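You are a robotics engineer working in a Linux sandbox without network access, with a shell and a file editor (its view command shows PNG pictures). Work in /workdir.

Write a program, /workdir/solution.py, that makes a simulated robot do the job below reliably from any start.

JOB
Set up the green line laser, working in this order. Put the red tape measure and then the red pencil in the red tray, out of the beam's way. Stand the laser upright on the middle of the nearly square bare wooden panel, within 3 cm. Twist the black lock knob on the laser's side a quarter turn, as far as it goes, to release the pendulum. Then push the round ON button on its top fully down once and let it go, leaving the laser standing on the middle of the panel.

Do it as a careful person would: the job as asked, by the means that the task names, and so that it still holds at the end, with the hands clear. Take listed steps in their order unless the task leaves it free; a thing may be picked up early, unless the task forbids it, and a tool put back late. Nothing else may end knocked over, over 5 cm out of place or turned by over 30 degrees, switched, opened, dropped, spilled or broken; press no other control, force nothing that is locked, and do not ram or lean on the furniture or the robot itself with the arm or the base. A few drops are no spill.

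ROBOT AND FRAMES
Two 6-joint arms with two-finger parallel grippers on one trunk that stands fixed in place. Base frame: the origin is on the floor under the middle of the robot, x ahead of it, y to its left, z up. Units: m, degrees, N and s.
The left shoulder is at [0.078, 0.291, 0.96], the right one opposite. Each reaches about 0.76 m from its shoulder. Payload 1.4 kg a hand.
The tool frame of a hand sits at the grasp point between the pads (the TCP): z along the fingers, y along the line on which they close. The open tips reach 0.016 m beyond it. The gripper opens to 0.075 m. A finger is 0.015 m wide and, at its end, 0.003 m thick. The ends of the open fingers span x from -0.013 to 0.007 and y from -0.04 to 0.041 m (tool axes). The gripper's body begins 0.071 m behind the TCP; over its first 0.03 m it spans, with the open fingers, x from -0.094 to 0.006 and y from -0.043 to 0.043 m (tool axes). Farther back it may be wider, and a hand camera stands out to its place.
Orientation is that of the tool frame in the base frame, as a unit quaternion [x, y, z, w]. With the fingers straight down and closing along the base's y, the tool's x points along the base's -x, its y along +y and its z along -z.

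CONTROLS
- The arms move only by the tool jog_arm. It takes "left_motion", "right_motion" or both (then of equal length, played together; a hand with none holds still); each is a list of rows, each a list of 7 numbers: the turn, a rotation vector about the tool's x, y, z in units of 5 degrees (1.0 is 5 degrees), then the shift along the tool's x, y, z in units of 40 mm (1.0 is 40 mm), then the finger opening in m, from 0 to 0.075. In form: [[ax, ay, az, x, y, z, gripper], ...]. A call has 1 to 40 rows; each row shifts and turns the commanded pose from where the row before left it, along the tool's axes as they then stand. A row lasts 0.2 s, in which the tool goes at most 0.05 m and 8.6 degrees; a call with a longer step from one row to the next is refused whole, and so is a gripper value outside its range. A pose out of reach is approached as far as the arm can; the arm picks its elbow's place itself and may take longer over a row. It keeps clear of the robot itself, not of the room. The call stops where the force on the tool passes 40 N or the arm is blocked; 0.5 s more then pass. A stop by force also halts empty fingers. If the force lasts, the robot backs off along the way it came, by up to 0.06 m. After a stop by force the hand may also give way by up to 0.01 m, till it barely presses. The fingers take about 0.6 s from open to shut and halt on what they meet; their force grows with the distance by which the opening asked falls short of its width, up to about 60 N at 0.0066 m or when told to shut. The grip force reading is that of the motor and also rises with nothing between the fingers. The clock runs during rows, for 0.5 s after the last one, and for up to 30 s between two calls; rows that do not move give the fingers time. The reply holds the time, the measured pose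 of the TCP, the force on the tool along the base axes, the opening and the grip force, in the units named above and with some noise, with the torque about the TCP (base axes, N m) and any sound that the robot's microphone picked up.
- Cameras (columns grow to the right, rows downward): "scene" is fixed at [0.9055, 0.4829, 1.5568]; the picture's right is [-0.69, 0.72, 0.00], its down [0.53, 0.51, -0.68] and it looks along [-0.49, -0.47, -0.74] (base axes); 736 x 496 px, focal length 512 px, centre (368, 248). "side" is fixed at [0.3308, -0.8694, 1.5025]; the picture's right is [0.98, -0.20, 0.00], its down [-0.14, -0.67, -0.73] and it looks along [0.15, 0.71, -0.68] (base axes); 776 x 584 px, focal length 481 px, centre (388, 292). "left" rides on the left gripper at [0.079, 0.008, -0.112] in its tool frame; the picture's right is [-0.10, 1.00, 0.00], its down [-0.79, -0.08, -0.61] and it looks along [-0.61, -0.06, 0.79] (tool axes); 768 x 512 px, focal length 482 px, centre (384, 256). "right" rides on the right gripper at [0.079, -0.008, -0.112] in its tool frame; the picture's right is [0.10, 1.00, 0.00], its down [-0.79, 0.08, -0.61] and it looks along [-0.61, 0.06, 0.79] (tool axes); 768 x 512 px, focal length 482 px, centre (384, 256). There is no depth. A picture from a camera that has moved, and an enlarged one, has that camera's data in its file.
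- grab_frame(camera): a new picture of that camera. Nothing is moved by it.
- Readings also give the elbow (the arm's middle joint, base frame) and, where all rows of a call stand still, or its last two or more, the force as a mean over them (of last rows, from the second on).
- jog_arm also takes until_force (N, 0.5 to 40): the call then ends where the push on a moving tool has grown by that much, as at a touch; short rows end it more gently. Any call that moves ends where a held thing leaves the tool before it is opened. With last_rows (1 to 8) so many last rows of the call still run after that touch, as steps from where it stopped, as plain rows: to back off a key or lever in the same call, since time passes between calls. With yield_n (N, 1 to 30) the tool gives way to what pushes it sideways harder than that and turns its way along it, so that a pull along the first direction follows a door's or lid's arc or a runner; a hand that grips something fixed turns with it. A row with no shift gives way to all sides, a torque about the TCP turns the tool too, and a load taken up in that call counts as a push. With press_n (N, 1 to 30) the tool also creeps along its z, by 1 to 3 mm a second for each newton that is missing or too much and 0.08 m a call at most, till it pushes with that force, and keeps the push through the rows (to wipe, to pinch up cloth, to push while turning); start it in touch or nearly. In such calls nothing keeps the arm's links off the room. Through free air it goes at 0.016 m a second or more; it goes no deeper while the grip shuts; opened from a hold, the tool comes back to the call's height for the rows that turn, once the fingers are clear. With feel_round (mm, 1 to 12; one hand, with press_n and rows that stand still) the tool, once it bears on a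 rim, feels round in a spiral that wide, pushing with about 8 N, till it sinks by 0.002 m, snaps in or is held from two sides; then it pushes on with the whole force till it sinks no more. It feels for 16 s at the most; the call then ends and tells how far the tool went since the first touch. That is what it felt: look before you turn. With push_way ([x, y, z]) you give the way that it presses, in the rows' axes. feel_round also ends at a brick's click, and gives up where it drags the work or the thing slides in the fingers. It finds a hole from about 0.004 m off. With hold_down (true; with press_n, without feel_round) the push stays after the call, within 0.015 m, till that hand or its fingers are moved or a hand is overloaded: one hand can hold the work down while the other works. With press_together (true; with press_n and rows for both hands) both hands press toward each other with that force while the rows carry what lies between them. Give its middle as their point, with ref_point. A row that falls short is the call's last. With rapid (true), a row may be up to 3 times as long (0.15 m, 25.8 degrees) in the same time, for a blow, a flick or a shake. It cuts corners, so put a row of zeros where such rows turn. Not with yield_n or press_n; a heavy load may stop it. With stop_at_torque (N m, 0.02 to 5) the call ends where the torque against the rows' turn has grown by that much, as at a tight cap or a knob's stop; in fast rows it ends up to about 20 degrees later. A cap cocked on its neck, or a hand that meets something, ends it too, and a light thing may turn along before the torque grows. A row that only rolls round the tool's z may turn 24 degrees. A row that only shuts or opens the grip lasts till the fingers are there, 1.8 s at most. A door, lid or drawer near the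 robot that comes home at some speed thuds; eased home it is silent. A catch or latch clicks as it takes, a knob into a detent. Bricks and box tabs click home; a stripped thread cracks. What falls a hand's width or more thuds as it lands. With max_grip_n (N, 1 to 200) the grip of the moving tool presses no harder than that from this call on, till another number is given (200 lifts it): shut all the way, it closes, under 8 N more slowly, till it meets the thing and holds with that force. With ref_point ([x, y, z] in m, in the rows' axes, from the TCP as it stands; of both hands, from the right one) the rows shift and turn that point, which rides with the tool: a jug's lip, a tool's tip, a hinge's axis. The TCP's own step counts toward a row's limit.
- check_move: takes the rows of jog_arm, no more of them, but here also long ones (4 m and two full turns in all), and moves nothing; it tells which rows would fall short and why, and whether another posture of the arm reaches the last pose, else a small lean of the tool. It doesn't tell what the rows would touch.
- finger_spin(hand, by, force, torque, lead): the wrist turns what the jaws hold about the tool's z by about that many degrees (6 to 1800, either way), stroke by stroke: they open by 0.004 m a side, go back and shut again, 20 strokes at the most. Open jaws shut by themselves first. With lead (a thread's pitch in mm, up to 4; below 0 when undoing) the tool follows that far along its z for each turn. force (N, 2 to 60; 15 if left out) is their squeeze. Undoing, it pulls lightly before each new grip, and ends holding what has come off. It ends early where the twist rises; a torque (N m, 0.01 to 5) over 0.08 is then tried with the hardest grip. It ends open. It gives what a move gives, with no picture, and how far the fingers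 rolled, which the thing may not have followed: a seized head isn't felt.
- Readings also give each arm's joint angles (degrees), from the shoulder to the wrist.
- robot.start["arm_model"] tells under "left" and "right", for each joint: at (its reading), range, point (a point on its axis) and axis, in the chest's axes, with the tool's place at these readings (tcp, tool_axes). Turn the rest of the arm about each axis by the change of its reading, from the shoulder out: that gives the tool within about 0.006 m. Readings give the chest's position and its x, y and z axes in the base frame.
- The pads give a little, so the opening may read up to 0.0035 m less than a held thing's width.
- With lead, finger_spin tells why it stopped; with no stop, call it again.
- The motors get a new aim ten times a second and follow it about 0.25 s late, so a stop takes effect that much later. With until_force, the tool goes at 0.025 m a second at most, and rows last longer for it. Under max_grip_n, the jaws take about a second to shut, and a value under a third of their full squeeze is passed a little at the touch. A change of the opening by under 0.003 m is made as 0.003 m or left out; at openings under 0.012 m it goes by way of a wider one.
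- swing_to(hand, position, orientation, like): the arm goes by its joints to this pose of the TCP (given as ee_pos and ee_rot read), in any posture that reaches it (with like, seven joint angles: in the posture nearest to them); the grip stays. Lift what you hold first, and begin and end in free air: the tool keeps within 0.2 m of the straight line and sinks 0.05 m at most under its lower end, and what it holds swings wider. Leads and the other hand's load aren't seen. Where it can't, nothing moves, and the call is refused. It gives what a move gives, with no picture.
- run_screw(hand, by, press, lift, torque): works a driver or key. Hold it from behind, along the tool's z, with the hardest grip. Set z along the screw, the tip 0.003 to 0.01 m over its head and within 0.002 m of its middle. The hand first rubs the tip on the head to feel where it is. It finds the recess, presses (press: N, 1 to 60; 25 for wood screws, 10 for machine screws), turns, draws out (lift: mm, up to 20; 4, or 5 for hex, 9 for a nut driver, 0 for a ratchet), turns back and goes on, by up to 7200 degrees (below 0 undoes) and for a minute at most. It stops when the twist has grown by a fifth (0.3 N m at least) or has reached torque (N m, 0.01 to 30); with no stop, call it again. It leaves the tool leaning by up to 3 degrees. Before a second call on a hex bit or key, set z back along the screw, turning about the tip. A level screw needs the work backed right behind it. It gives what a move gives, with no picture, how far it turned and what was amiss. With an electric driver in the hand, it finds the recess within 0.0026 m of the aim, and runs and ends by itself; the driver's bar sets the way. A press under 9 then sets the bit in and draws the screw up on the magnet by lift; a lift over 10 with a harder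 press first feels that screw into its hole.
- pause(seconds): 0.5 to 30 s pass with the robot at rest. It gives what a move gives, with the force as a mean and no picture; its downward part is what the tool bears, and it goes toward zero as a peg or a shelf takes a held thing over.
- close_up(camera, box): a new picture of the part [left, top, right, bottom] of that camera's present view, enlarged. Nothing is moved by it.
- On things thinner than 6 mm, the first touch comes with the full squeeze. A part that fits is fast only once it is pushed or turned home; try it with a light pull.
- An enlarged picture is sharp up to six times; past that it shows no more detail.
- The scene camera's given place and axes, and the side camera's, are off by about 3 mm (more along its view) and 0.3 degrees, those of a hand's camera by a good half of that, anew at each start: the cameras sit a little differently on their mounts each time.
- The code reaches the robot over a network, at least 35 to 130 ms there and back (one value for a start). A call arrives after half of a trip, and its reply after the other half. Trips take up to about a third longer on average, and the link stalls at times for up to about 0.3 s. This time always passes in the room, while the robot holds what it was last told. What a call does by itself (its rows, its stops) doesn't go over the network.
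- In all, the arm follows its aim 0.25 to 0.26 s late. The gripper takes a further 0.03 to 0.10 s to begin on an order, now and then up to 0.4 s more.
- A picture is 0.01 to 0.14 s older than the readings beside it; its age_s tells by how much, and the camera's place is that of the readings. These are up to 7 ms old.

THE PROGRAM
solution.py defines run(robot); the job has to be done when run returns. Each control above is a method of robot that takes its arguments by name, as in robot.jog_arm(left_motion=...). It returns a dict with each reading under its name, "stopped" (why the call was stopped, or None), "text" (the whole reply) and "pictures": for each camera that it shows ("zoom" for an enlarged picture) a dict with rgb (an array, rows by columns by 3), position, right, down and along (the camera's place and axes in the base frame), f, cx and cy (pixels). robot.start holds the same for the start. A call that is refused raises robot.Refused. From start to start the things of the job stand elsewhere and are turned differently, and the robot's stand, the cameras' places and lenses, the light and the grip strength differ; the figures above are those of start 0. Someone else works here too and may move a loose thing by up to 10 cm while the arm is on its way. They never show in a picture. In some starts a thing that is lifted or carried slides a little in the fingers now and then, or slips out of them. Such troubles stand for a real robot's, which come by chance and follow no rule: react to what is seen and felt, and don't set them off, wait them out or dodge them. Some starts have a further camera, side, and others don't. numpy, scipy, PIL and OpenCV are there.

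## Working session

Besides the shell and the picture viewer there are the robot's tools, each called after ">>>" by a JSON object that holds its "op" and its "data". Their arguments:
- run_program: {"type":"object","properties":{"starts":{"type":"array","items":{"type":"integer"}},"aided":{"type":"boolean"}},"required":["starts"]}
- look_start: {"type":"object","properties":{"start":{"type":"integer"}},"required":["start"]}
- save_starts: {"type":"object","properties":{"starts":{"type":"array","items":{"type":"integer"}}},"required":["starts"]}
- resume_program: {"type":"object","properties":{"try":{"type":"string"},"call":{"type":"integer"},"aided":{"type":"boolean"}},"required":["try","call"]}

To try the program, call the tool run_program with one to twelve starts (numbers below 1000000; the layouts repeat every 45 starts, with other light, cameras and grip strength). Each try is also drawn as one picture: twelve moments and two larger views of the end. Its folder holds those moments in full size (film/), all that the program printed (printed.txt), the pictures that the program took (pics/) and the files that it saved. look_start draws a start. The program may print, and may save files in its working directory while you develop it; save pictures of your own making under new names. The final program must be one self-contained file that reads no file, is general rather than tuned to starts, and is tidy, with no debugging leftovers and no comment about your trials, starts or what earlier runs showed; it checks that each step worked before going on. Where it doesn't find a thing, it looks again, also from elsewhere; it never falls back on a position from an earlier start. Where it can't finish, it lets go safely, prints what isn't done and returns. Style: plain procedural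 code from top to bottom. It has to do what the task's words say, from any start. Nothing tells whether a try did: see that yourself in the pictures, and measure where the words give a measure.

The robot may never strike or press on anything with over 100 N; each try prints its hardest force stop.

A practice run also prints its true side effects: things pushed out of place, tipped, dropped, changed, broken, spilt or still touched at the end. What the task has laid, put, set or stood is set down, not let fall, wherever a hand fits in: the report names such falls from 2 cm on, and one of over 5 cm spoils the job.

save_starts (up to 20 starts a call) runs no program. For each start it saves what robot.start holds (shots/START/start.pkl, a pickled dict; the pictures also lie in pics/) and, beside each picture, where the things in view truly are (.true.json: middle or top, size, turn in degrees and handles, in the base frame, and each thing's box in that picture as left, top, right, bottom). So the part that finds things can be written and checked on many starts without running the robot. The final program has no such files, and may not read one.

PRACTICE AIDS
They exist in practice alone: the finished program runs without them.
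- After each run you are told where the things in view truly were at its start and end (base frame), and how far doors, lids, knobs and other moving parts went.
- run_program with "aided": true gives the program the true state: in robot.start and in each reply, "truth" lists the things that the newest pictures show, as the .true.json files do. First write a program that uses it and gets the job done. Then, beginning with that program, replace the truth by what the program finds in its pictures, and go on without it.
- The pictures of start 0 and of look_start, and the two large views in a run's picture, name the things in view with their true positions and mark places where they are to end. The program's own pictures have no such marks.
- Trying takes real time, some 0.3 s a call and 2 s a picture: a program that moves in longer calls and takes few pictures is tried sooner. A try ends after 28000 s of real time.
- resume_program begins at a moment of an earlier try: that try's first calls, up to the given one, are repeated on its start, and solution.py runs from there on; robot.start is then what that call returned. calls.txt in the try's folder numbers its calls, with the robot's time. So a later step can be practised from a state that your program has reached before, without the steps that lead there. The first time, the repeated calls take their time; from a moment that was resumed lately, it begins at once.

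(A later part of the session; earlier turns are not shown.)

>>> {"op": "run_program", "data": {"starts": [342,387,297,252,340,341,343,344,345,346,347,348]}}

```text
start 342: the program ran to its end; ended at 281 s after 194 calls; force stops 0; side effects: none; picture: runs/032_start342/film.png
truly, at the start (base frame, m): tape measure middle [0.184, -0.464, 0.737], turned 78.0 degrees; coffee pod tray middle [0.03, -0.629, 0.745], turned 146.0 degrees; carpenter's pencil middle [0.245, -0.422, 0.724], turned 131.0 degrees; line laser middle [0.427, -0.12, 0.77], turned -22.0 degrees; bare wood panel middle [0.292, -0.303, 0.729], turned 45.0 degrees; laser pendulum lock middle [0.407, -0.171, 0.778], turned to 0.0 degrees (shut 0.0, open 90.0); line laser power button middle [0.433, -0.106, 0.822], slid to -0.0 (shut 0.0, open 0.004); drywall screw middle [0.435, -0.52, 0.78], slid to 0.0 (shut 0.0, open 0.021); drywall screw middle [0.378, -0.576, 0.78], slid to 0.0 (shut 0.0, open 0.021); drywall screw middle [0.322, -0.633, 0.78], slid to 0.0 (shut 0.0, open 0.021); cordless orbital sander switch middle [0.566, -0.34, 0.786], turned to -0.0 degrees (shut 0.0, open 50.0); plasterboard screw sample middle [0.41, -0.608, 0.748], turned -135.0 degrees; drywall screw middle [0.499, -0.583, 0.759], slid to 0.021 (shut 0.0, open 0.021); battery pack test button middle [0.632, -0.448, 0.816], slid to -0.0 (shut 0.0, open 0.004); cordless orbital sander middle [0.623, -0.397, 0.779], turned -135.0 degrees; battery pack release latch middle [0.229, -0.693, 0.75], turned to -0.0 degrees (shut 0.0, open 14.0)
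truly, at the end (base frame, m): tape measure middle [0.08, -0.624, 0.741], turned 54.0 degrees; coffee pod tray middle [0.029, -0.631, 0.745], turned 146.0 degrees; carpenter's pencil middle [-0.004, -0.661, 0.728], turned 146.0 degrees; line laser middle [0.299, -0.301, 0.788], turned 164.0 degrees; bare wood panel middle [0.297, -0.3, 0.729], turned 45.0 degrees; laser pendulum lock middle [0.314, -0.249, 0.796], turned to 90.0 degrees (shut 0.0, open 90.0); line laser power button middle [0.295, -0.316, 0.84], slid to -0.0 (shut 0.0, open 0.004); drywall screw middle [0.435, -0.52, 0.78], slid to 0.0 (shut 0.0, open 0.021); drywall screw middle [0.378, -0.576, 0.78], slid to 0.0 (shut 0.0, open 0.021); drywall screw middle [0.322, -0.633, 0.78], slid to 0.0 (shut 0.0, open 0.021); plasterboard screw sample middle [0.41, -0.608, 0.748], turned -135.0 degrees; cordless orbital sander switch middle [0.566, -0.34, 0.786], turned to -0.0 degrees (shut 0.0, open 50.0); drywall screw middle [0.499, -0.583, 0.759], slid to 0.021 (shut 0.0, open 0.021); battery pack release latch middle [0.229, -0.693, 0.75], turned to -0.0 degrees (shut 0.0, open 14.0); drywall screw middle [0.385, -0.697, 0.759], slid to 0.021 (shut 0.0, open 0.021); battery pack test button middle [0.632, -0.448, 0.816], slid to -0.0 (shut 0.0, open 0.004)
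truly, parts that move: laser pendulum lock turns from 0 (shut) to 90 (open) degrees: 0 at the start, 0 to 90 on the way, 90 at the end; line laser power button slides from 0 (shut) to 4 (open) mm: -0 at the start, -0 to 4 on the way, -0 at the end; drywall screw slides from 0 (shut) to 21 (open) mm: 0 at the start, 0 to 21 on the way, 21 at the end; cordless orbital sander switch turns from 0 (shut) to 50 (open) degrees: -0 at the start, -0 to -0 on the way, -0 at the end; battery pack test button slides from 0 (shut) to 4 (open) mm: -0 at the start, -0 to -0 on the way, -0 at the end; battery pack release latch turns from 0 (shut) to 14 (open) degrees: -0 at the start, -0 to -0 on the way, -0 at the end; cordless drill driver trigger slides from 0 (shut) to 8 (open) mm: -0 at the start, -0 to -0 on the way, -0 at the end; cordless orbital sander dust fan turns from 0 (shut) to 360 (open) degrees: 0 at the start, 0 to 0 on the way, 0 at the end

start 387: the program did not end by itself; ended at 55 s after 52 calls; force stops 0; side effects: none; picture: runs/032_start387/film.png
truly, at the start (base frame, m): tape measure middle [0.184, -0.464, 0.737], turned 78.0 degrees; coffee pod tray middle [0.03, -0.629, 0.745], turned 146.0 degrees; carpenter's pencil middle [0.245, -0.422, 0.724], turned 131.0 degrees; line laser middle [0.427, -0.12, 0.77], turned -22.0 degrees; bare wood panel middle [0.292, -0.303, 0.729], turned 45.0 degrees; laser pendulum lock middle [0.407, -0.171, 0.778], turned to 0.0 degrees (shut 0.0, open 90.0); line laser power button middle [0.433, -0.106, 0.822], slid to -0.0 (shut 0.0, open 0.004); drywall screw middle [0.435, -0.52, 0.78], slid to 0.0 (shut 0.0, open 0.021); drywall screw middle [0.378, -0.576, 0.78], slid to 0.0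 (shut 0.0, open 0.021); cordless orbital sander switch middle [0.566, -0.34, 0.786], turned to -0.0 degrees (shut 0.0, open 50.0); drywall screw middle [0.322, -0.633, 0.78], slid to 0.0 (shut 0.0, open 0.021); plasterboard screw sample middle [0.41, -0.608, 0.748], turned -135.0 degrees; drywall screw middle [0.499, -0.583, 0.759], slid to 0.021 (shut 0.0, open 0.021); battery pack test button middle [0.632, -0.448, 0.816], slid to -0.0 (shut 0.0, open 0.004); cordless orbital sander middle [0.623, -0.397, 0.779], turned -135.0 degrees; cordless orbital sander dust fan middle [0.601, -0.375, 0.742], turned to 0.0 degrees (shut 0.0, open 360.0)
truly, at the end (base frame, m): tape measure middle [0.184, -0.464, 0.737], turned 78.0 degrees; coffee pod tray middle [0.03, -0.629, 0.745], turned 146.0 degrees; carpenter's pencil middle [0.245, -0.422, 0.724], turned 131.0 degrees; line laser middle [0.427, -0.12, 0.77], turned -22.0 degrees; bare wood panel middle [0.292, -0.303, 0.729], turned 45.0 degrees; laser pendulum lock middle [0.407, -0.171, 0.778], turned to 0.0 degrees (shut 0.0, open 90.0); line laser power button middle [0.433, -0.106, 0.822], slid to -0.0 (shut 0.0, open 0.004); drywall screw middle [0.435, -0.52, 0.78], slid to 0.0 (shut 0.0, open 0.021); drywall screw middle [0.378, -0.576, 0.78], slid to 0.0 (shut 0.0, open 0.021); drywall screw middle [0.322, -0.633, 0.78], slid to 0.0 (shut 0.0, open 0.021); plasterboard screw sample middle [0.41, -0.608, 0.748], turned -135.0 degrees; cordless orbital sander switch middle [0.566, -0.34, 0.786], turned to -0.0 degrees (shut 0.0, open 50.0); drywall screw middle [0.499, -0.583, 0.759], slid to 0.021 (shut 0.0, open 0.021); battery pack release latch middle [0.229, -0.693, 0.75], turned to -0.0 degrees (shut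 0.0, open 14.0); drywall screw middle [0.385, -0.697, 0.759], slid to 0.021 (shut 0.0, open 0.021); battery pack test button middle [0.632, -0.448, 0.816], slid to -0.0 (shut 0.0, open 0.004)
truly, parts that move: laser pendulum lock turns from 0 (shut) to 90 (open) degrees: 0 at the start, 0 to 0 on the way, 0 at the end; line laser power button slides from 0 (shut) to 4 (open) mm: -0 at the start, -0 to -0 on the way, -0 at the end; drywall screw slides from 0 (shut) to 21 (open) mm: 0 at the start, 0 to 21 on the way, 21 at the end; cordless orbital sander switch turns from 0 (shut) to 50 (open) degrees: -0 at the start, -0 to -0 on the way, -0 at the end; battery pack test button slides from 0 (shut) to 4 (open) mm: -0 at the start, -0 to -0 on the way, -0 at the end; cordless orbital sander dust fan turns from 0 (shut) to 360 (open) degrees: 0 at the start, 0 to 0 on the way, 0 at the end; battery pack release latch turns from 0 (shut) to 14 (open) degrees: -0 at the start, -0 to -0 on the way, -0 at the end; cordless drill driver trigger slides from 0 (shut) to 8 (open) mm: -0 at the start, -0 to -0 on the way, -0 at the end

start 297: the program ran to its end; ended at 284 s after 200 calls; force stops 0; side effects: pod tray was pushed out of place; picture: runs/032_start297/film.png
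truly, at the start (base frame, m): tape measure middle [0.184, -0.464, 0.737], turned 78.0 degrees; coffee pod tray middle [0.03, -0.629, 0.745], turned 146.0 degrees; carpenter's pencil middle [0.245, -0.422, 0.724], turned 131.0 degrees; line laser middle [0.427, -0.12, 0.77], turned -22.0 degrees; bare wood panel middle [0.292, -0.303, 0.729], turned 45.0 degrees; laser pendulum lock middle [0.407, -0.171, 0.778], turned to 0.0 degrees (shut 0.0, open 90.0); line laser power button middle [0.433, -0.106, 0.822], slid to -0.0 (shut 0.0, open 0.004); drywall screw middle [0.435, -0.52, 0.78], slid to 0.0 (shut 0.0, open 0.021); drywall screw middle [0.378, -0.576, 0.78], slid to 0.0 (shut 0.0, open 0.021); drywall screw middle [0.322, -0.633, 0.78], slid to 0.0 (shut 0.0, open 0.021); plasterboard screw sample middle [0.41, -0.608, 0.748], turned -135.0 degrees; cordless orbital sander switch middle [0.566, -0.34, 0.786], turned to -0.0 degrees (shut 0.0, open 50.0); battery pack release latch middle [0.229, -0.693, 0.75], turned to -0.0 degrees (shut 0.0, open 14.0); battery pack middle [0.196, -0.733, 0.75], turned -135.0 degrees; battery pack test button middle [0.632, -0.448, 0.816], slid to -0.0 (shut 0.0, open 0.004); cordless orbital sander middle [0.623, -0.397, 0.779], turned -135.0 degrees
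truly, at the end (base frame, m): tape measure middle [-0.184, -0.784, 0.741], turned 21.0 degrees; coffee pod tray middle [-0.241, -0.776, 0.745], turned 125.0 degrees; carpenter's pencil middle [-0.12, -0.705, 0.724], turned 117.0 degrees; line laser middle [0.311, -0.291, 0.788], turned 164.0 degrees; bare wood panel middle [0.31, -0.292, 0.729], turned 47.0 degrees; laser pendulum lock middle [0.326, -0.239, 0.796], turned to 90.0 degrees (shut 0.0, open 90.0); line laser power button middle [0.307, -0.305, 0.84], slid to -0.0 (shut 0.0, open 0.004); drywall screw middle [0.435, -0.52, 0.78], slid to 0.0 (shut 0.0, open 0.021); drywall screw middle [0.378, -0.576, 0.78], slid to 0.0 (shut 0.0, open 0.021); drywall screw middle [0.322, -0.633, 0.78], slid to 0.0 (shut 0.0, open 0.021); plasterboard screw sample middle [0.41, -0.608, 0.748], turned -135.0 degrees; cordless orbital sander switch middle [0.566, -0.34, 0.786], turned to -0.0 degrees (shut 0.0, open 50.0); drywall screw middle [0.499, -0.583, 0.759], slid to 0.021 (shut 0.0, open 0.021); battery pack release latch middle [0.229, -0.693, 0.75], turned to -0.0 degrees (shut 0.0, open 14.0); drywall screw middle [0.385, -0.697, 0.759], slid to 0.021 (shut 0.0, open 0.021); battery pack test button middle [0.632, -0.448, 0.816], slid to -0.0 (shut 0.0, open 0.004)
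truly, parts that move: laser pendulum lock turns from 0 (shut) to 90 (open) degrees: 0 at the start, 0 to 90 on the way, 90 at the end; line laser power button slides from 0 (shut) to 4 (open) mm: -0 at the start, -0 to 4 on the way, -0 at the end; drywall screw slides from 0 (shut) to 21 (open) mm: 0 at the start, 0 to 21 on the way, 21 at the end; cordless orbital sander switch turns from 0 (shut) to 50 (open) degrees: -0 at the start, -0 to -0 on the way, -0 at the end; battery pack release latch turns from 0 (shut) to 14 (open) degrees: -0 at the start, -0 to -0 on the way, -0 at the end; battery pack test button slides from 0 (shut) to 4 (open) mm: -0 at the start, -0 to -0 on the way, -0 at the end; cordless drill driver trigger slides from 0 (shut) to 8 (open) mm: -0 at the start, -0 to -0 on the way, -0 at the end; cordless orbital sander dust fan turns from 0 (shut) to 360 (open) degrees: 0 at the start, 0 to 0 on the way, 0 at the end

start 252: the program did not end by itself; ended at 80 s after 61 calls; force stops 0; side effects: measure was dropped, not set down; tape measure was let fall 6 cm into its place; picture: runs/032_start252/film.png
truly, at the start (base frame, m): tape measure middle [0.184, -0.464, 0.737], turned 78.0 degrees; coffee pod tray middle [0.03, -0.629, 0.745], turned 146.0 degrees; carpenter's pencil middle [0.245, -0.422, 0.724], turned 131.0 degrees; line laser middle [0.427, -0.12, 0.77], turned -22.0 degrees; bare wood panel middle [0.292, -0.303, 0.729], turned 45.0 degrees; laser pendulum lock middle [0.407, -0.171, 0.778], turned to 0.0 degrees (shut 0.0, open 90.0); line laser power button middle [0.433, -0.106, 0.822], slid to -0.0 (shut 0.0, open 0.004); drywall screw middle [0.435, -0.52, 0.78], slid to 0.0 (shut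 0.0, open 0.021); drywall screw middle [0.378, -0.576, 0.78], slid to 0.0 (shut 0.0, open 0.021); drywall screw middle [0.322, -0.633, 0.78], slid to 0.0 (shut 0.0, open 0.021); cordless orbital sander switch middle [0.566, -0.34, 0.786], turned to -0.0 degrees (shut 0.0, open 50.0); plasterboard screw sample middle [0.41, -0.608, 0.748], turned -135.0 degrees; drywall screw middle [0.499, -0.583, 0.759], slid to 0.021 (shut 0.0, open 0.021); battery pack test button middle [0.632, -0.448, 0.816], slid to -0.0 (shut 0.0, open 0.004); cordless orbital sander middle [0.623, -0.397, 0.779], turned -135.0 degrees; cordless orbital sander dust fan middle [0.601, -0.375, 0.742], turned to 0.0 degrees (shut 0.0, open 360.0)
truly, at the end (base frame, m): tape measure middle [0.22, -0.489, 0.737], turned 87.0 degrees; coffee pod tray middle [0.03, -0.629, 0.745], turned 146.0 degrees; carpenter's pencil middle [0.245, -0.422, 0.724], turned 131.0 degrees; line laser middle [0.427, -0.12, 0.77], turned -22.0 degrees; bare wood panel middle [0.292, -0.303, 0.729], turned 45.0 degrees; laser pendulum lock middle [0.407, -0.171, 0.778], turned to 0.0 degrees (shut 0.0, open 90.0); line laser power button middle [0.433, -0.106, 0.822], slid to -0.0 (shut 0.0, open 0.004); drywall screw middle [0.322, -0.633, 0.78], slid to 0.0 (shut 0.0, open 0.021); drywall screw middle [0.378, -0.576, 0.78], slid to 0.0 (shut 0.0, open 0.021); battery pack release latch middle [0.229, -0.693, 0.75], turned to -0.0 degrees (shut 0.0, open 14.0); drywall screw middle [0.435, -0.52, 0.78], slid to 0.0 (shut 0.0, open 0.021); plasterboard screw sample middle [0.41, -0.608, 0.748], turned -135.0 degrees; battery pack middle [0.196, -0.733, 0.75], turned -135.0 degrees; battery pack test button middle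 [0.158, -0.738, 0.738], slid to -0.0 (shut 0.0, open 0.004); drywall screw middle [0.385, -0.697, 0.759], slid to 0.021 (shut 0.0, open 0.021); cordless drill driver trigger middle [0.264, -0.829, 0.75], slid to -0.0 (shut 0.0, open 0.008)
truly, parts that move: laser pendulum lock turns from 0 (shut) to 90 (open) degrees: 0 at the start, 0 to 0 on the way, 0 at the end; line laser power button slides from 0 (shut) to 4 (open) mm: -0 at the start, -0 to -0 on the way, -0 at the end; drywall screw slides from 0 (shut) to 21 (open) mm: 0 at the start, 0 to 21 on the way, 21 at the end; cordless orbital sander switch turns from 0 (shut) to 50 (open) degrees: -0 at the start, -0 to -0 on the way, -0 at the end; battery pack test button slides from 0 (shut) to 4 (open) mm: -0 at the start, -0 to -0 on the way, -0 at the end; cordless orbital sander dust fan turns from 0 (shut) to 360 (open) degrees: 0 at the start, 0 to 0 on the way, 0 at the end; battery pack release latch turns from 0 (shut) to 14 (open) degrees: -0 at the start, -0 to -0 on the way, -0 at the end; cordless drill driver trigger slides from 0 (shut) to 8 (open) mm: -0 at the start, -0 to -0 on the way, -0 at the end

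start 340: the program ran to its end; ended at 314 s after 225 calls; force stops 0; side effects: none; picture: runs/032_start340/film.png
truly, at the start (base frame, m): tape measure middle [0.599, -0.162, 0.737], turned -12.0 degrees; coffee pod tray middle [0.558, -0.387, 0.745], turned -20.0 degrees; carpenter's pencil middle [0.568, -0.09, 0.724], turned 180.0 degrees; line laser middle [0.487, 0.293, 0.77], turned 109.0 degrees; bare wood panel middle [0.537, 0.054, 0.729], turned 65.0 degrees; laser pendulum lock middle [0.538, 0.311, 0.778], turned to 0.0 degrees (shut 0.0, open 90.0); line laser power button middle [0.473, 0.288, 0.822], slid to -0.0 (shut 0.0, open 0.004)
truly, at the end (base frame, m): tape measure middle [0.625, -0.391, 0.741], turned -4.0 degrees; coffee pod tray middle [0.558, -0.388, 0.745], turned -20.0 degrees; carpenter's pencil middle [0.54, -0.413, 0.728], turned 145.0 degrees; line laser middle [0.54, 0.055, 0.788], turned -61.0 degrees; bare wood panel middle [0.537, 0.054, 0.729], turned 65.0 degrees; laser pendulum lock middle [0.492, 0.028, 0.796], turned to 90.0 degrees (shut 0.0, open 90.0); line laser power button middle [0.553, 0.062, 0.84], slid to -0.0 (shut 0.0, open 0.004)
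truly, parts that move: laser pendulum lock turns from 0 (shut) to 90 (open) degrees: 0 at the start, 0 to 90 on the way, 90 at the end; line laser power button slides from 0 (shut) to 4 (open) mm: -0 at the start, -0 to 4 on the way, -0 at the end; cordless orbital sander switch turns from 0 (shut) to 50 (open) degrees: -0 at the start, -0 to -0 on the way, -0 at the end; drywall screw slides from 0 (shut) to 21 (open) mm: 0 at the start, 0 to 21 on the way, 21 at the end; cordless orbital sander dust fan turns from 0 (shut) to 360 (open) degrees: 0 at the start, 0 to 0 on the way, 0 at the end; battery pack test button slides from 0 (shut) to 4 (open) mm: -0 at the start, -0 to -0 on the way, -0 at the end; battery pack release latch turns from 0 (shut) to 14 (open) degrees: -0 at the start, -0 to -0 on the way, -0 at the end; cordless drill driver chuck turns from 0 (shut) to 360 (open) degrees: 0 at the start, 0 to 0 on the way, 0 at the end

start 341: the program ran to its end; ended at 313 s after 235 calls; force stops 0; side effects: none; picture: runs/032_start341/film.png
truly, at the start (base frame, m): tape measure middle [0.393, -0.265, 0.737], turned -19.0 degrees; coffee pod tray middle [0.445, -0.55, 0.745], turned 43.0 degrees; carpenter's pencil middle [0.481, -0.196, 0.724], turned 180.0 degrees; line laser middle [0.406, 0.229, 0.77], turned 137.0 degrees; bare wood panel middle [0.475, -0.024, 0.729], turned -10.0 degrees; laser pendulum lock middle [0.443, 0.269, 0.778], turned to 0.0 degrees (shut 0.0, open 90.0); line laser power button middle [0.396, 0.218, 0.822], slid to -0.0 (shut 0.0, open 0.004); cordless orbital sander switch middle [0.64, 0.11, 0.786], turned to -0.0 degrees (shut 0.0, open 50.0); cordless orbital sander dust fan middle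 [0.69, 0.11, 0.742], turned to 0.0 degrees (shut 0.0, open 360.0); cordless orbital sander middle [0.721, 0.11, 0.779], turned -90.0 degrees
truly, at the end (base frame, m): tape measure middle [0.503, -0.554, 0.741], turned -31.0 degrees; coffee pod tray middle [0.447, -0.552, 0.745], turned 43.0 degrees; carpenter's pencil middle [0.416, -0.539, 0.728], turned -138.0 degrees; line laser middle [0.477, -0.026, 0.788], turned -128.0 degrees; bare wood panel middle [0.475, -0.024, 0.729], turned -10.0 degrees; laser pendulum lock middle [0.434, 0.007, 0.796], turned to 90.0 degrees (shut 0.0, open 90.0); line laser power button middle [0.489, -0.036, 0.84], slid to -0.0 (shut 0.0, open 0.004)
truly, parts that move: laser pendulum lock turns from 0 (shut) to 90 (open) degrees: 0 at the start, 0 to 90 on the way, 90 at the end; line laser power button slides from 0 (shut) to 4 (open) mm: -0 at the start, -0 to 4 on the way, -0 at the end; cordless orbital sander switch turns from 0 (shut) to 50 (open) degrees: -0 at the start, -0 to -0 on the way, -0 at the end; cordless orbital sander dust fan turns from 0 (shut) to 360 (open) degrees: 0 at the start, 0 to 0 on the way, 0 at the end; drywall screw slides from 0 (shut) to 21 (open) mm: 0 at the start, 0 to 21 on the way, 0 at the end; battery pack test button slides from 0 (shut) to 4 (open) mm: -0 at the start, -0 to -0 on the way, -0 at the end; battery pack release latch turns from 0 (shut) to 14 (open) degrees: -0 at the start, -0 to -0 on the way, -0 at the end; cordless drill driver trigger slides from 0 (shut) to 8 (open) mm: -0 at the start, -0 to -0 on the way, -0 at the end

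start 343: the program ran to its end; ended at 255 s after 197 calls; force stops 0; side effects: none; picture: runs/032_start343/film.png
truly, at the start (base frame, m): tape measure middle [0.555, -0.309, 0.737], turned 41.0 degrees; coffee pod tray middle [0.503, -0.498, 0.745], turned 170.0 degrees; carpenter's pencil middle [0.435, -0.226, 0.724], turned -103.0 degrees; line laser middle [0.415, 0.213, 0.77], turned -11.0 degrees; bare wood panel middle [0.5, -0.029, 0.729], turned -89.0 degrees; laser pendulum lock middle [0.405, 0.16, 0.778], turned to 0.0 degrees (shut 0.0, open 90.0); line laser power button middle [0.418, 0.228, 0.822], slid to -0.0 (shut 0.0, open 0.004)
truly, at the end (base frame, m): tape measure middle [0.469, -0.46, 0.741], turned 67.0 degrees; coffee pod tray middle [0.503, -0.5, 0.745], turned 170.0 degrees; carpenter's pencil middle [0.486, -0.53, 0.728], turned 170.0 degrees; line laser middle [0.497, -0.027, 0.788], turned -128.0 degrees; bare wood panel middle [0.5, -0.029, 0.729], turned -89.0 degrees; laser pendulum lock middle [0.454, 0.006, 0.796], turned to 90.0 degrees (shut 0.0, open 90.0); line laser power button middle [0.509, -0.036, 0.84], slid to -0.0 (shut 0.0, open 0.004)
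truly, parts that move: laser pendulum lock turns from 0 (shut) to 90 (open) degrees: 0 at the start, 0 to 90 on the way, 90 at the end; line laser power button slides from 0 (shut) to 4 (open) mm: -0 at the start, -0 to 4 on the way, -0 at the end; cordless orbital sander switch turns from 0 (shut) to 50 (open) degrees: -0 at the start, -0 to -0 on the way, -0 at the end; cordless orbital sander dust fan turns from 0 (shut) to 360 (open) degrees: 0 at the start, 0 to 0 on the way, 0 at the end; drywall screw slides from 0 (shut) to 21 (open) mm: 0 at the start, 0 to 21 on the way, 21 at the end; battery pack test button slides from 0 (shut) to 4 (open) mm: -0 at the start, -0 to -0 on the way, -0 at the end; battery pack release latch turns from 0 (shut) to 14 (open) degrees: -0 at the start, -0 to -0 on the way, -0 at the end; cordless drill driver trigger slides from 0 (shut) to 8 (open) mm: -0 at the start, -0 to -0 on the way, -0 at the end

start 344: the program ran to its end; ended at 308 s after 236 calls; force stops 0; side effects: none; picture: runs/032_start344/film.png
truly, at the start (base frame, m): tape measure middle [0.529, -0.217, 0.737], turned 139.0 degrees; coffee pod tray middle [0.528, -0.522, 0.745], turned 1.0 degrees; carpenter's pencil middle [0.621, -0.135, 0.724], turned 171.0 degrees; line laser middle [0.503, 0.281, 0.77], turned 75.0 degrees; bare wood panel middle [0.583, 0.074, 0.729], turned 53.0 degrees; laser pendulum lock middle [0.556, 0.267, 0.778], turned to 0.0 degrees (shut 0.0, open 90.0); line laser power button middle [0.489, 0.285, 0.822], slid to -0.0 (shut 0.0, open 0.004); cordless orbital sander switch middle [0.74, 0.16, 0.786], turned to -0.0 degrees (shut 0.0, open 50.0)
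truly, at the end (base frame, m): tape measure middle [0.486, -0.486, 0.741], turned 93.0 degrees; coffee pod tray middle [0.528, -0.522, 0.745], turned 1.0 degrees; carpenter's pencil middle [0.515, -0.564, 0.728], turned -179.0 degrees; line laser middle [0.585, 0.077, 0.788], turned -75.0 degrees; bare wood panel middle [0.583, 0.074, 0.729], turned 53.0 degrees; laser pendulum lock middle [0.532, 0.063, 0.796], turned to 90.0 degrees (shut 0.0, open 90.0); line laser power button middle [0.599, 0.08, 0.84], slid to -0.0 (shut 0.0, open 0.004)
truly, parts that move: laser pendulum lock turns from 0 (shut) to 90 (open) degrees: 0 at the start, 0 to 90 on the way, 90 at the end; line laser power button slides from 0 (shut) to 4 (open) mm: -0 at the start, -0 to 4 on the way, -0 at the end; cordless orbital sander switch turns from 0 (shut) to 50 (open) degrees: -0 at the start, -0 to -0 on the way, -0 at the end; cordless orbital sander dust fan turns from 0 (shut) to 360 (open) degrees: 0 at the start, 0 to 0 on the way, 0 at the end; drywall screw slides from 0 (shut) to 21 (open) mm: 0 at the start, 0 to 21 on the way, 0 at the end; battery pack test button slides from 0 (shut) to 4 (open) mm: -0 at the start, -0 to -0 on the way, -0 at the end; battery pack release latch turns from 0 (shut) to 14 (open) degrees: -0 at the start, -0 to -0 on the way, -0 at the end; cordless drill driver trigger slides from 0 (shut) to 8 (open) mm: -0 at the start, -0 to -0 on the way, -0 at the end

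start 345: the program ran to its end; ended at 241 s after 182 calls; force stops 0; side effects: none; picture: runs/032_start345/film.png
truly, at the start (base frame, m): tape measure middle [0.471, -0.312, 0.737], turned -137.0 degrees; coffee pod tray middle [0.472, -0.511, 0.745], turned -174.0 degrees; carpenter's pencil middle [0.437, -0.182, 0.724], turned 2.0 degrees; line laser middle [0.528, 0.178, 0.77], turned 16.0 degrees; bare wood panel middle [0.453, -0.041, 0.729], turned -76.0 degrees; laser pendulum lock middle [0.543, 0.126, 0.778], turned to 0.0 degrees (shut 0.0, open 90.0); line laser power button middle [0.524, 0.192, 0.822], slid to -0.0 (shut 0.0, open 0.004); cordless orbital sander switch middle [0.64, 0.11, 0.786], turned to -0.0 degrees (shut 0.0, open 50.0)
truly, at the end (base frame, m): tape measure middle [0.506, -0.475, 0.741], turned -158.0 degrees; coffee pod tray middle [0.473, -0.509, 0.745], turned -174.0 degrees; carpenter's pencil middle [0.486, -0.559, 0.728], turned -10.0 degrees; line laser middle [0.492, 0.014, 0.788], turned -24.0 degrees; bare wood panel middle [0.493, 0.012, 0.729], turned -76.0 degrees; laser pendulum lock middle [0.47, -0.035, 0.796], turned to 90.0 degrees (shut 0.0, open 90.0); line laser power button middle [0.498, 0.028, 0.84], slid to -0.0 (shut 0.0, open 0.004)
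truly, parts that move: laser pendulum lock turns from 0 (shut) to 90 (open) degrees: 0 at the start, 0 to 90 on the way, 90 at the end; line laser power button slides from 0 (shut) to 4 (open) mm: -0 at the start, -0 to 4 on the way, -0 at the end; cordless orbital sander switch turns from 0 (shut) to 50 (open) degrees: -0 at the start, -0 to -0 on the way, -0 at the end; cordless orbital sander dust fan turns from 0 (shut) to 360 (open) degrees: 0 at the start, 0 to 0 on the way, 0 at the end; drywall screw slides from 0 (shut) to 21 (open) mm: 0 at the start, 0 to 21 on the way, 21 at the end; battery pack test button slides from 0 (shut) to 4 (open) mm: -0 at the start, -0 to -0 on the way, -0 at the end; battery pack release latch turns from 0 (shut) to 14 (open) degrees: -0 at the start, -0 to -0 on the way, -0 at the end; cordless drill driver trigger slides from 0 (shut) to 8 (open) mm: -0 at the start, -0 to -0 on the way, -0 at the end

start 346: the program ran to its end; ended at 340 s after 258 calls; force stops 0; side effects: none; picture: runs/032_start346/film.png
truly, at the start (base frame, m): tape measure middle [0.556, -0.231, 0.737], turned 108.0 degrees; coffee pod tray middle [0.52, -0.4, 0.745], turned 180.0 degrees; carpenter's pencil middle [0.483, -0.143, 0.724], turned 176.0 degrees; line laser middle [0.598, 0.302, 0.77], turned 158.0 degrees; bare wood panel middle [0.524, 0.026, 0.729], turned 106.0 degrees; laser pendulum lock middle [0.619, 0.352, 0.778], turned to 0.0 degrees (shut 0.0, open 90.0); line laser power button middle [0.592, 0.288, 0.822], slid to -0.0 (shut 0.0, open 0.004)
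truly, at the end (base frame, m): tape measure middle [0.579, -0.426, 0.741], turned 157.0 degrees; coffee pod tray middle [0.521, -0.403, 0.745], turned -180.0 degrees; carpenter's pencil middle [0.509, -0.374, 0.728], turned -165.0 degrees; line laser middle [0.524, 0.024, 0.788], turned -62.0 degrees; bare wood panel middle [0.524, 0.026, 0.729], turned 106.0 degrees; laser pendulum lock middle [0.476, -0.002, 0.796], turned to 90.0 degrees (shut 0.0, open 90.0); line laser power button middle [0.537, 0.03, 0.84], slid to -0.0 (shut 0.0, open 0.004)
truly, parts that move: laser pendulum lock turns from 0 (shut) to 90 (open) degrees: 0 at the start, 0 to 90 on the way, 90 at the end; line laser power button slides from 0 (shut) to 4 (open) mm: -0 at the start, -0 to 4 on the way, -0 at the end; cordless orbital sander switch turns from 0 (shut) to 50 (open) degrees: -0 at the start, -0 to -0 on the way, -0 at the end; cordless orbital sander dust fan turns from 0 (shut) to 360 (open) degrees: 0 at the start, 0 to 0 on the way, 0 at the end; drywall screw slides from 0 (shut) to 21 (open) mm: 0 at the start, 0 to 21 on the way, 0 at the end; battery pack test button slides from 0 (shut) to 4 (open) mm: -0 at the start, -0 to -0 on the way, -0 at the end; battery pack release latch turns from 0 (shut) to 14 (open) degrees: -0 at the start, -0 to -0 on the way, -0 at the end; cordless drill driver trigger slides from 0 (shut) to 8 (open) mm: -0 at the start, -0 to -0 on the way, -0 at the end

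start 347: the program ran to its end; ended at 249 s after 206 calls; force stops 0; side effects: none; picture: runs/032_start347/film.png
truly, at the start (base frame, m): tape measure middle [0.611, -0.272, 0.737], turned -68.0 degrees; coffee pod tray middle [0.5, -0.503, 0.745], turned -48.0 degrees; carpenter's pencil middle [0.441, -0.225, 0.724], turned 20.0 degrees; line laser middle [0.572, 0.233, 0.77], turned -69.0 degrees; bare wood panel middle [0.497, -0.051, 0.729], turned -15.0 degrees; laser pendulum lock middle [0.521, 0.213, 0.778], turned to 0.0 degrees (shut 0.0, open 90.0); line laser power button middle [0.586, 0.238, 0.822], slid to -0.0 (shut 0.0, open 0.004); cordless orbital sander switch middle [0.69, 0.11, 0.786], turned to -0.0 degrees (shut 0.0, open 50.0)
truly, at the end (base frame, m): tape measure middle [0.505, -0.556, 0.741], turned -63.0 degrees; coffee pod tray middle [0.5, -0.503, 0.745], turned -48.0 degrees; carpenter's pencil middle [0.516, -0.474, 0.728], turned -18.0 degrees; line laser middle [0.5, -0.047, 0.788], turned -129.0 degrees; bare wood panel middle [0.497, -0.051, 0.729], turned -15.0 degrees; laser pendulum lock middle [0.457, -0.014, 0.796], turned to 90.0 degrees (shut 0.0, open 90.0); line laser power button middle [0.511, -0.057, 0.84], slid to -0.0 (shut 0.0, open 0.004)
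truly, parts that move: laser pendulum lock turns from 0 (shut) to 90 (open) degrees: 0 at the start, 0 to 90 on the way, 90 at the end; line laser power button slides from 0 (shut) to 4 (open) mm: -0 at the start, -0 to 4 on the way, -0 at the end; cordless orbital sander switch turns from 0 (shut) to 50 (open) degrees: -0 at the start, -0 to -0 on the way, -0 at the end; cordless orbital sander dust fan turns from 0 (shut) to 360 (open) degrees: 0 at the start, 0 to 0 on the way, 0 at the end; battery pack test button slides from 0 (shut) to 4 (open) mm: -0 at the start, -0 to -0 on the way, -0 at the end; battery pack release latch turns from 0 (shut) to 14 (open) degrees: -0 at the start, -0 to -0 on the way, -0 at the end; drywall screw slides from 0 (shut) to 21 (open) mm: 0 at the start, 0 to 21 on the way, 0 at the end; cordless drill driver trigger slides from 0 (shut) to 8 (open) mm: -0 at the start, -0 to -0 on the way, -0 at the end

start 348: the program ran to its end; ended at 255 s after 194 calls; force stops 0; side effects: none; picture: runs/032_start348/film.png
truly, at the start (base frame, m): tape measure middle [0.436, -0.123, 0.737], turned -111.0 degrees; coffee pod tray middle [0.468, -0.437, 0.745], turned 123.0 degrees; carpenter's pencil middle [0.55, -0.136, 0.724], turned -67.0 degrees; line laser middle [0.391, 0.268, 0.77], turned 98.0 degrees; bare wood panel middle [0.46, 0.065, 0.729], turned -92.0 degrees; laser pendulum lock middle [0.445, 0.275, 0.778], turned to 0.0 degrees (shut 0.0, open 90.0); line laser power button middle [0.376, 0.266, 0.822], slid to -0.0 (shut 0.0, open 0.004); cordless orbital sander switch middle [0.64, 0.21, 0.786], turned to -0.0 degrees (shut 0.0, open 50.0); cordless orbital sander dust fan middle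 [0.69, 0.21, 0.742], turned to 0.0 degrees (shut 0.0, open 360.0); battery pack test button middle [0.634, -0.36, 0.738], slid to -0.0 (shut 0.0, open 0.004); cordless orbital sander middle [0.721, 0.21, 0.779], turned -90.0 degrees
truly, at the end (base frame, m): tape measure middle [0.516, -0.459, 0.741], turned -72.0 degrees; coffee pod tray middle [0.467, -0.438, 0.745], turned 123.0 degrees; carpenter's pencil middle [0.437, -0.472, 0.728], turned -57.0 degrees; line laser middle [0.462, 0.066, 0.788], turned -39.0 degrees; bare wood panel middle [0.46, 0.065, 0.729], turned -92.0 degrees; laser pendulum lock middle [0.428, 0.024, 0.796], turned to 90.0 degrees (shut 0.0, open 90.0); line laser power button middle [0.471, 0.077, 0.84], slid to -0.0 (shut 0.0, open 0.004)
truly, parts that move: laser pendulum lock turns from 0 (shut) to 90 (open) degrees: 0 at the start, 0 to 90 on the way, 90 at the end; line laser power button slides from 0 (shut) to 4 (open) mm: -0 at the start, -0 to 4 on the way, -0 at the end; cordless orbital sander switch turns from 0 (shut) to 50 (open) degrees: -0 at the start, -0 to -0 on the way, -0 at the end; cordless orbital sander dust fan turns from 0 (shut) to 360 (open) degrees: 0 at the start, 0 to 0 on the way, 0 at the end; battery pack test button slides from 0 (shut) to 4 (open) mm: -0 at the start, -0 to -0 on the way, -0 at the end; drywall screw slides from 0 (shut) to 21 (open) mm: 0 at the start, 0 to 21 on the way, 0 at the end; battery pack release latch turns from 0 (shut) to 14 (open) degrees: -0 at the start, -0 to -0 on the way, -0 at the end; cordless drill driver trigger slides from 0 (shut) to 8 (open) mm: -0 at the start, -0 to -0 on the way, -0 at the end
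```

```bash
cd /workdir/dev; export OMP_NUM_THREADS=1; python an.py 32 2>&1 | tail -80; ls /workdir/runs | tail -15
```

```text
== 032_start252
   [45] miss [ 1.6 5. -0.7 -0.1 -0. 0.5] 80
   [54] STOP stopped in row 12 (right hand): the held thing left the tool; the commanded pose is now the measured one False [-1.3, -0.1, -0.8] [-61. 9. 1
   [58] confirm tape f482 1.0 [ 16.2 -4.6 -83.7 8.6] [ 0.2204 -0.4877] 0.7256 85.6
   tar5.8/2.8
== 032_start297
   [43] confirm tape f3414 0.44 [ 0.1 0.6 0. -36.6] [ 0.179 -0.4639] 0.7202 40.8
   [86] confirm tray f1700 0.04 [-45.7 12.1 0. -4.4] [-0.0229 -0.614 ] 0.7226 -38.3
   [88] MOVED tray
   [91] confirm tray f1618 0.11 [-28.9 16.4 0. 1.9] [-0.1257 -0.6716] 0.7264 133.7
   [96] down [-3.2 -6.5 11.1 -1.3 0.9 0.1] [1.1, 2.5, 12.1] 0.0106
   [102] miss [ 2.9 0.1 -14.2 1.1 -1.2 0.4] 42
   [107] confirm panel f1907 1.0 [17.6 10.9 0. 1.6] [ 0.3057 -0.2882] 0.7286 46.6
   [169] width fin 0.0075 [-4. 0.1 0.5]
   tar6.1/3.1 per4.0/1.2 r0.60 r-0.00 r0.61 c208 lar2.8/0.3 c4 twl1.1 -44 46 c5 prr0.0 pT/-3.4 p1/-3.9 c4
== 032_start340
   [165] BLOCKED [15.5 7.3 2.1]
   tar0.8/0.2 per1.1/0.5 r1.00 c247 lal3.4/0.2 c2 lar1.3/0.9 c4 twr0.1 -44 45 c5 prl1.1 pT/-3.3 p1/-3.6 c5
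== 032_start341
   tar0.6/0.2 per0.7/0.4 r1.00 c265 lal3.0/0.3 c3 lar1.1/0.3 c5 twl0.2 -45 45 c6 prr0.6 pT/-3.4 p1/-4.1 c6
== 032_start342
   [90] down [-0.2 -0.4 8.1 -0. -0. -0.3] [-0.8, 1.2, 8.4] 0.0109
   [96] miss [ 2.1 1. -8.4 1.3 -0.5 0.2] 26
   [157] miss [ 10.9 -18.7 -8.7 -0.4 -0.3 -0.6] 20
   side tar5.0/2.5 per4.0/1.2 r1.00 c223 lar2.7/0.3 c4 twl1.0 -45 45 c4 prr0.0 pT/-4.0 p1/-4.4 c3
== 032_start343
   [136] hold 0.48 [-0.1 -0. -0.5 -0.1 0.3 0. ] 0.0697
   tar1.2/0.5 per1.0/0.4 r0.95 c256 lal1.1/0.4 c3 twl0.1 -45 45 c3 prr0.9 pT/-4.2 p1/-4.5 c3
== 032_start344
   [52] confirm tape f482 0.0 [-0. 0. 0. 0.] [ 0.5342 -0.208 ] 0.72 -41.4
   [54] failure noted
   [56] confirm tape f2848 0.96 [-36.1 37.6 0. 0.9] [ 0.498 -0.1704] 0.7234 -40.5
   [103] miss [ 2.3 4.3 -2.7 0.3 -0. 0.1] 89
   side tar1.0/0.5 tar1.1/0.5 per1.5/0.3 r1.00 c221 lal5.5/0.1 c229 lal0.7/0.4 c2 twr0.0 -45 45 c2 prl1.5 pT/-2.8 p1/-4.4 c3
== 032_start345
   [94] confirm panel f1690 0.96 [40.1 52.6 0. 0.2] [0.4945 0.0125] 0.7225 104.0
   tar1.1/0.5 per0.8/0.2 r1.00 c171 lal2.7/0.4 c4 twr1.4 -45 45 c4 prl0.7 pT/-3.5 p1/-3.8 c4
== 032_start346
   [83] width pencil 0.0109 [-4.9 2.1 -0.7]
   [109] pinch failed [-23.2 -16.8 -52.4]
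   [111] failure noted
   side tar1.5/0.8 per0.6/0.4 r1.00 c288 lal3.9/0.6 c290 lal4.4/0.8 c3 lar0.9/0.5 c1 twr0.2 -45 45 c1 prl1.0 pT/-3.4 p1/-3.8 c1
== 032_start347
   side tar0.7/0.3 per1.0/0.4 r1.00 c292 lal0.4/0.1 c3 twl0.1 -45 45 c3 prr0.6 pT/-3.3 p1/-3.6 c3
== 032_start348
   tar0.6/0.3 per2.1/0.9 r0.96 c216 lal1.4/0.1 c4 twr0.7 -45 45 c4 prl0.2 pT/-3.8 p1/-4.4 c4
== 032_start387
   [16] confirm tray f527 1.0 [ 9.6 -8.1 0. 0.1] [ 0.032 -0.6284] 0.7243 146.2
   [47] miss [-0.7 4.9 1.1 -1.2 -0.7 -0.2] 73
   [49] confirm tape f3414 0.63 [-0.3 0.4 0. -1.3] [ 0.1774 -0.459 ] 0.722 75.5
   side
030_start351
030_start352
031_start342
032_start252
032_start297
032_start340
032_start341
032_start342
032_start343
032_start344
032_start345
032_start346
032_start347
032_start348
032_start387
```

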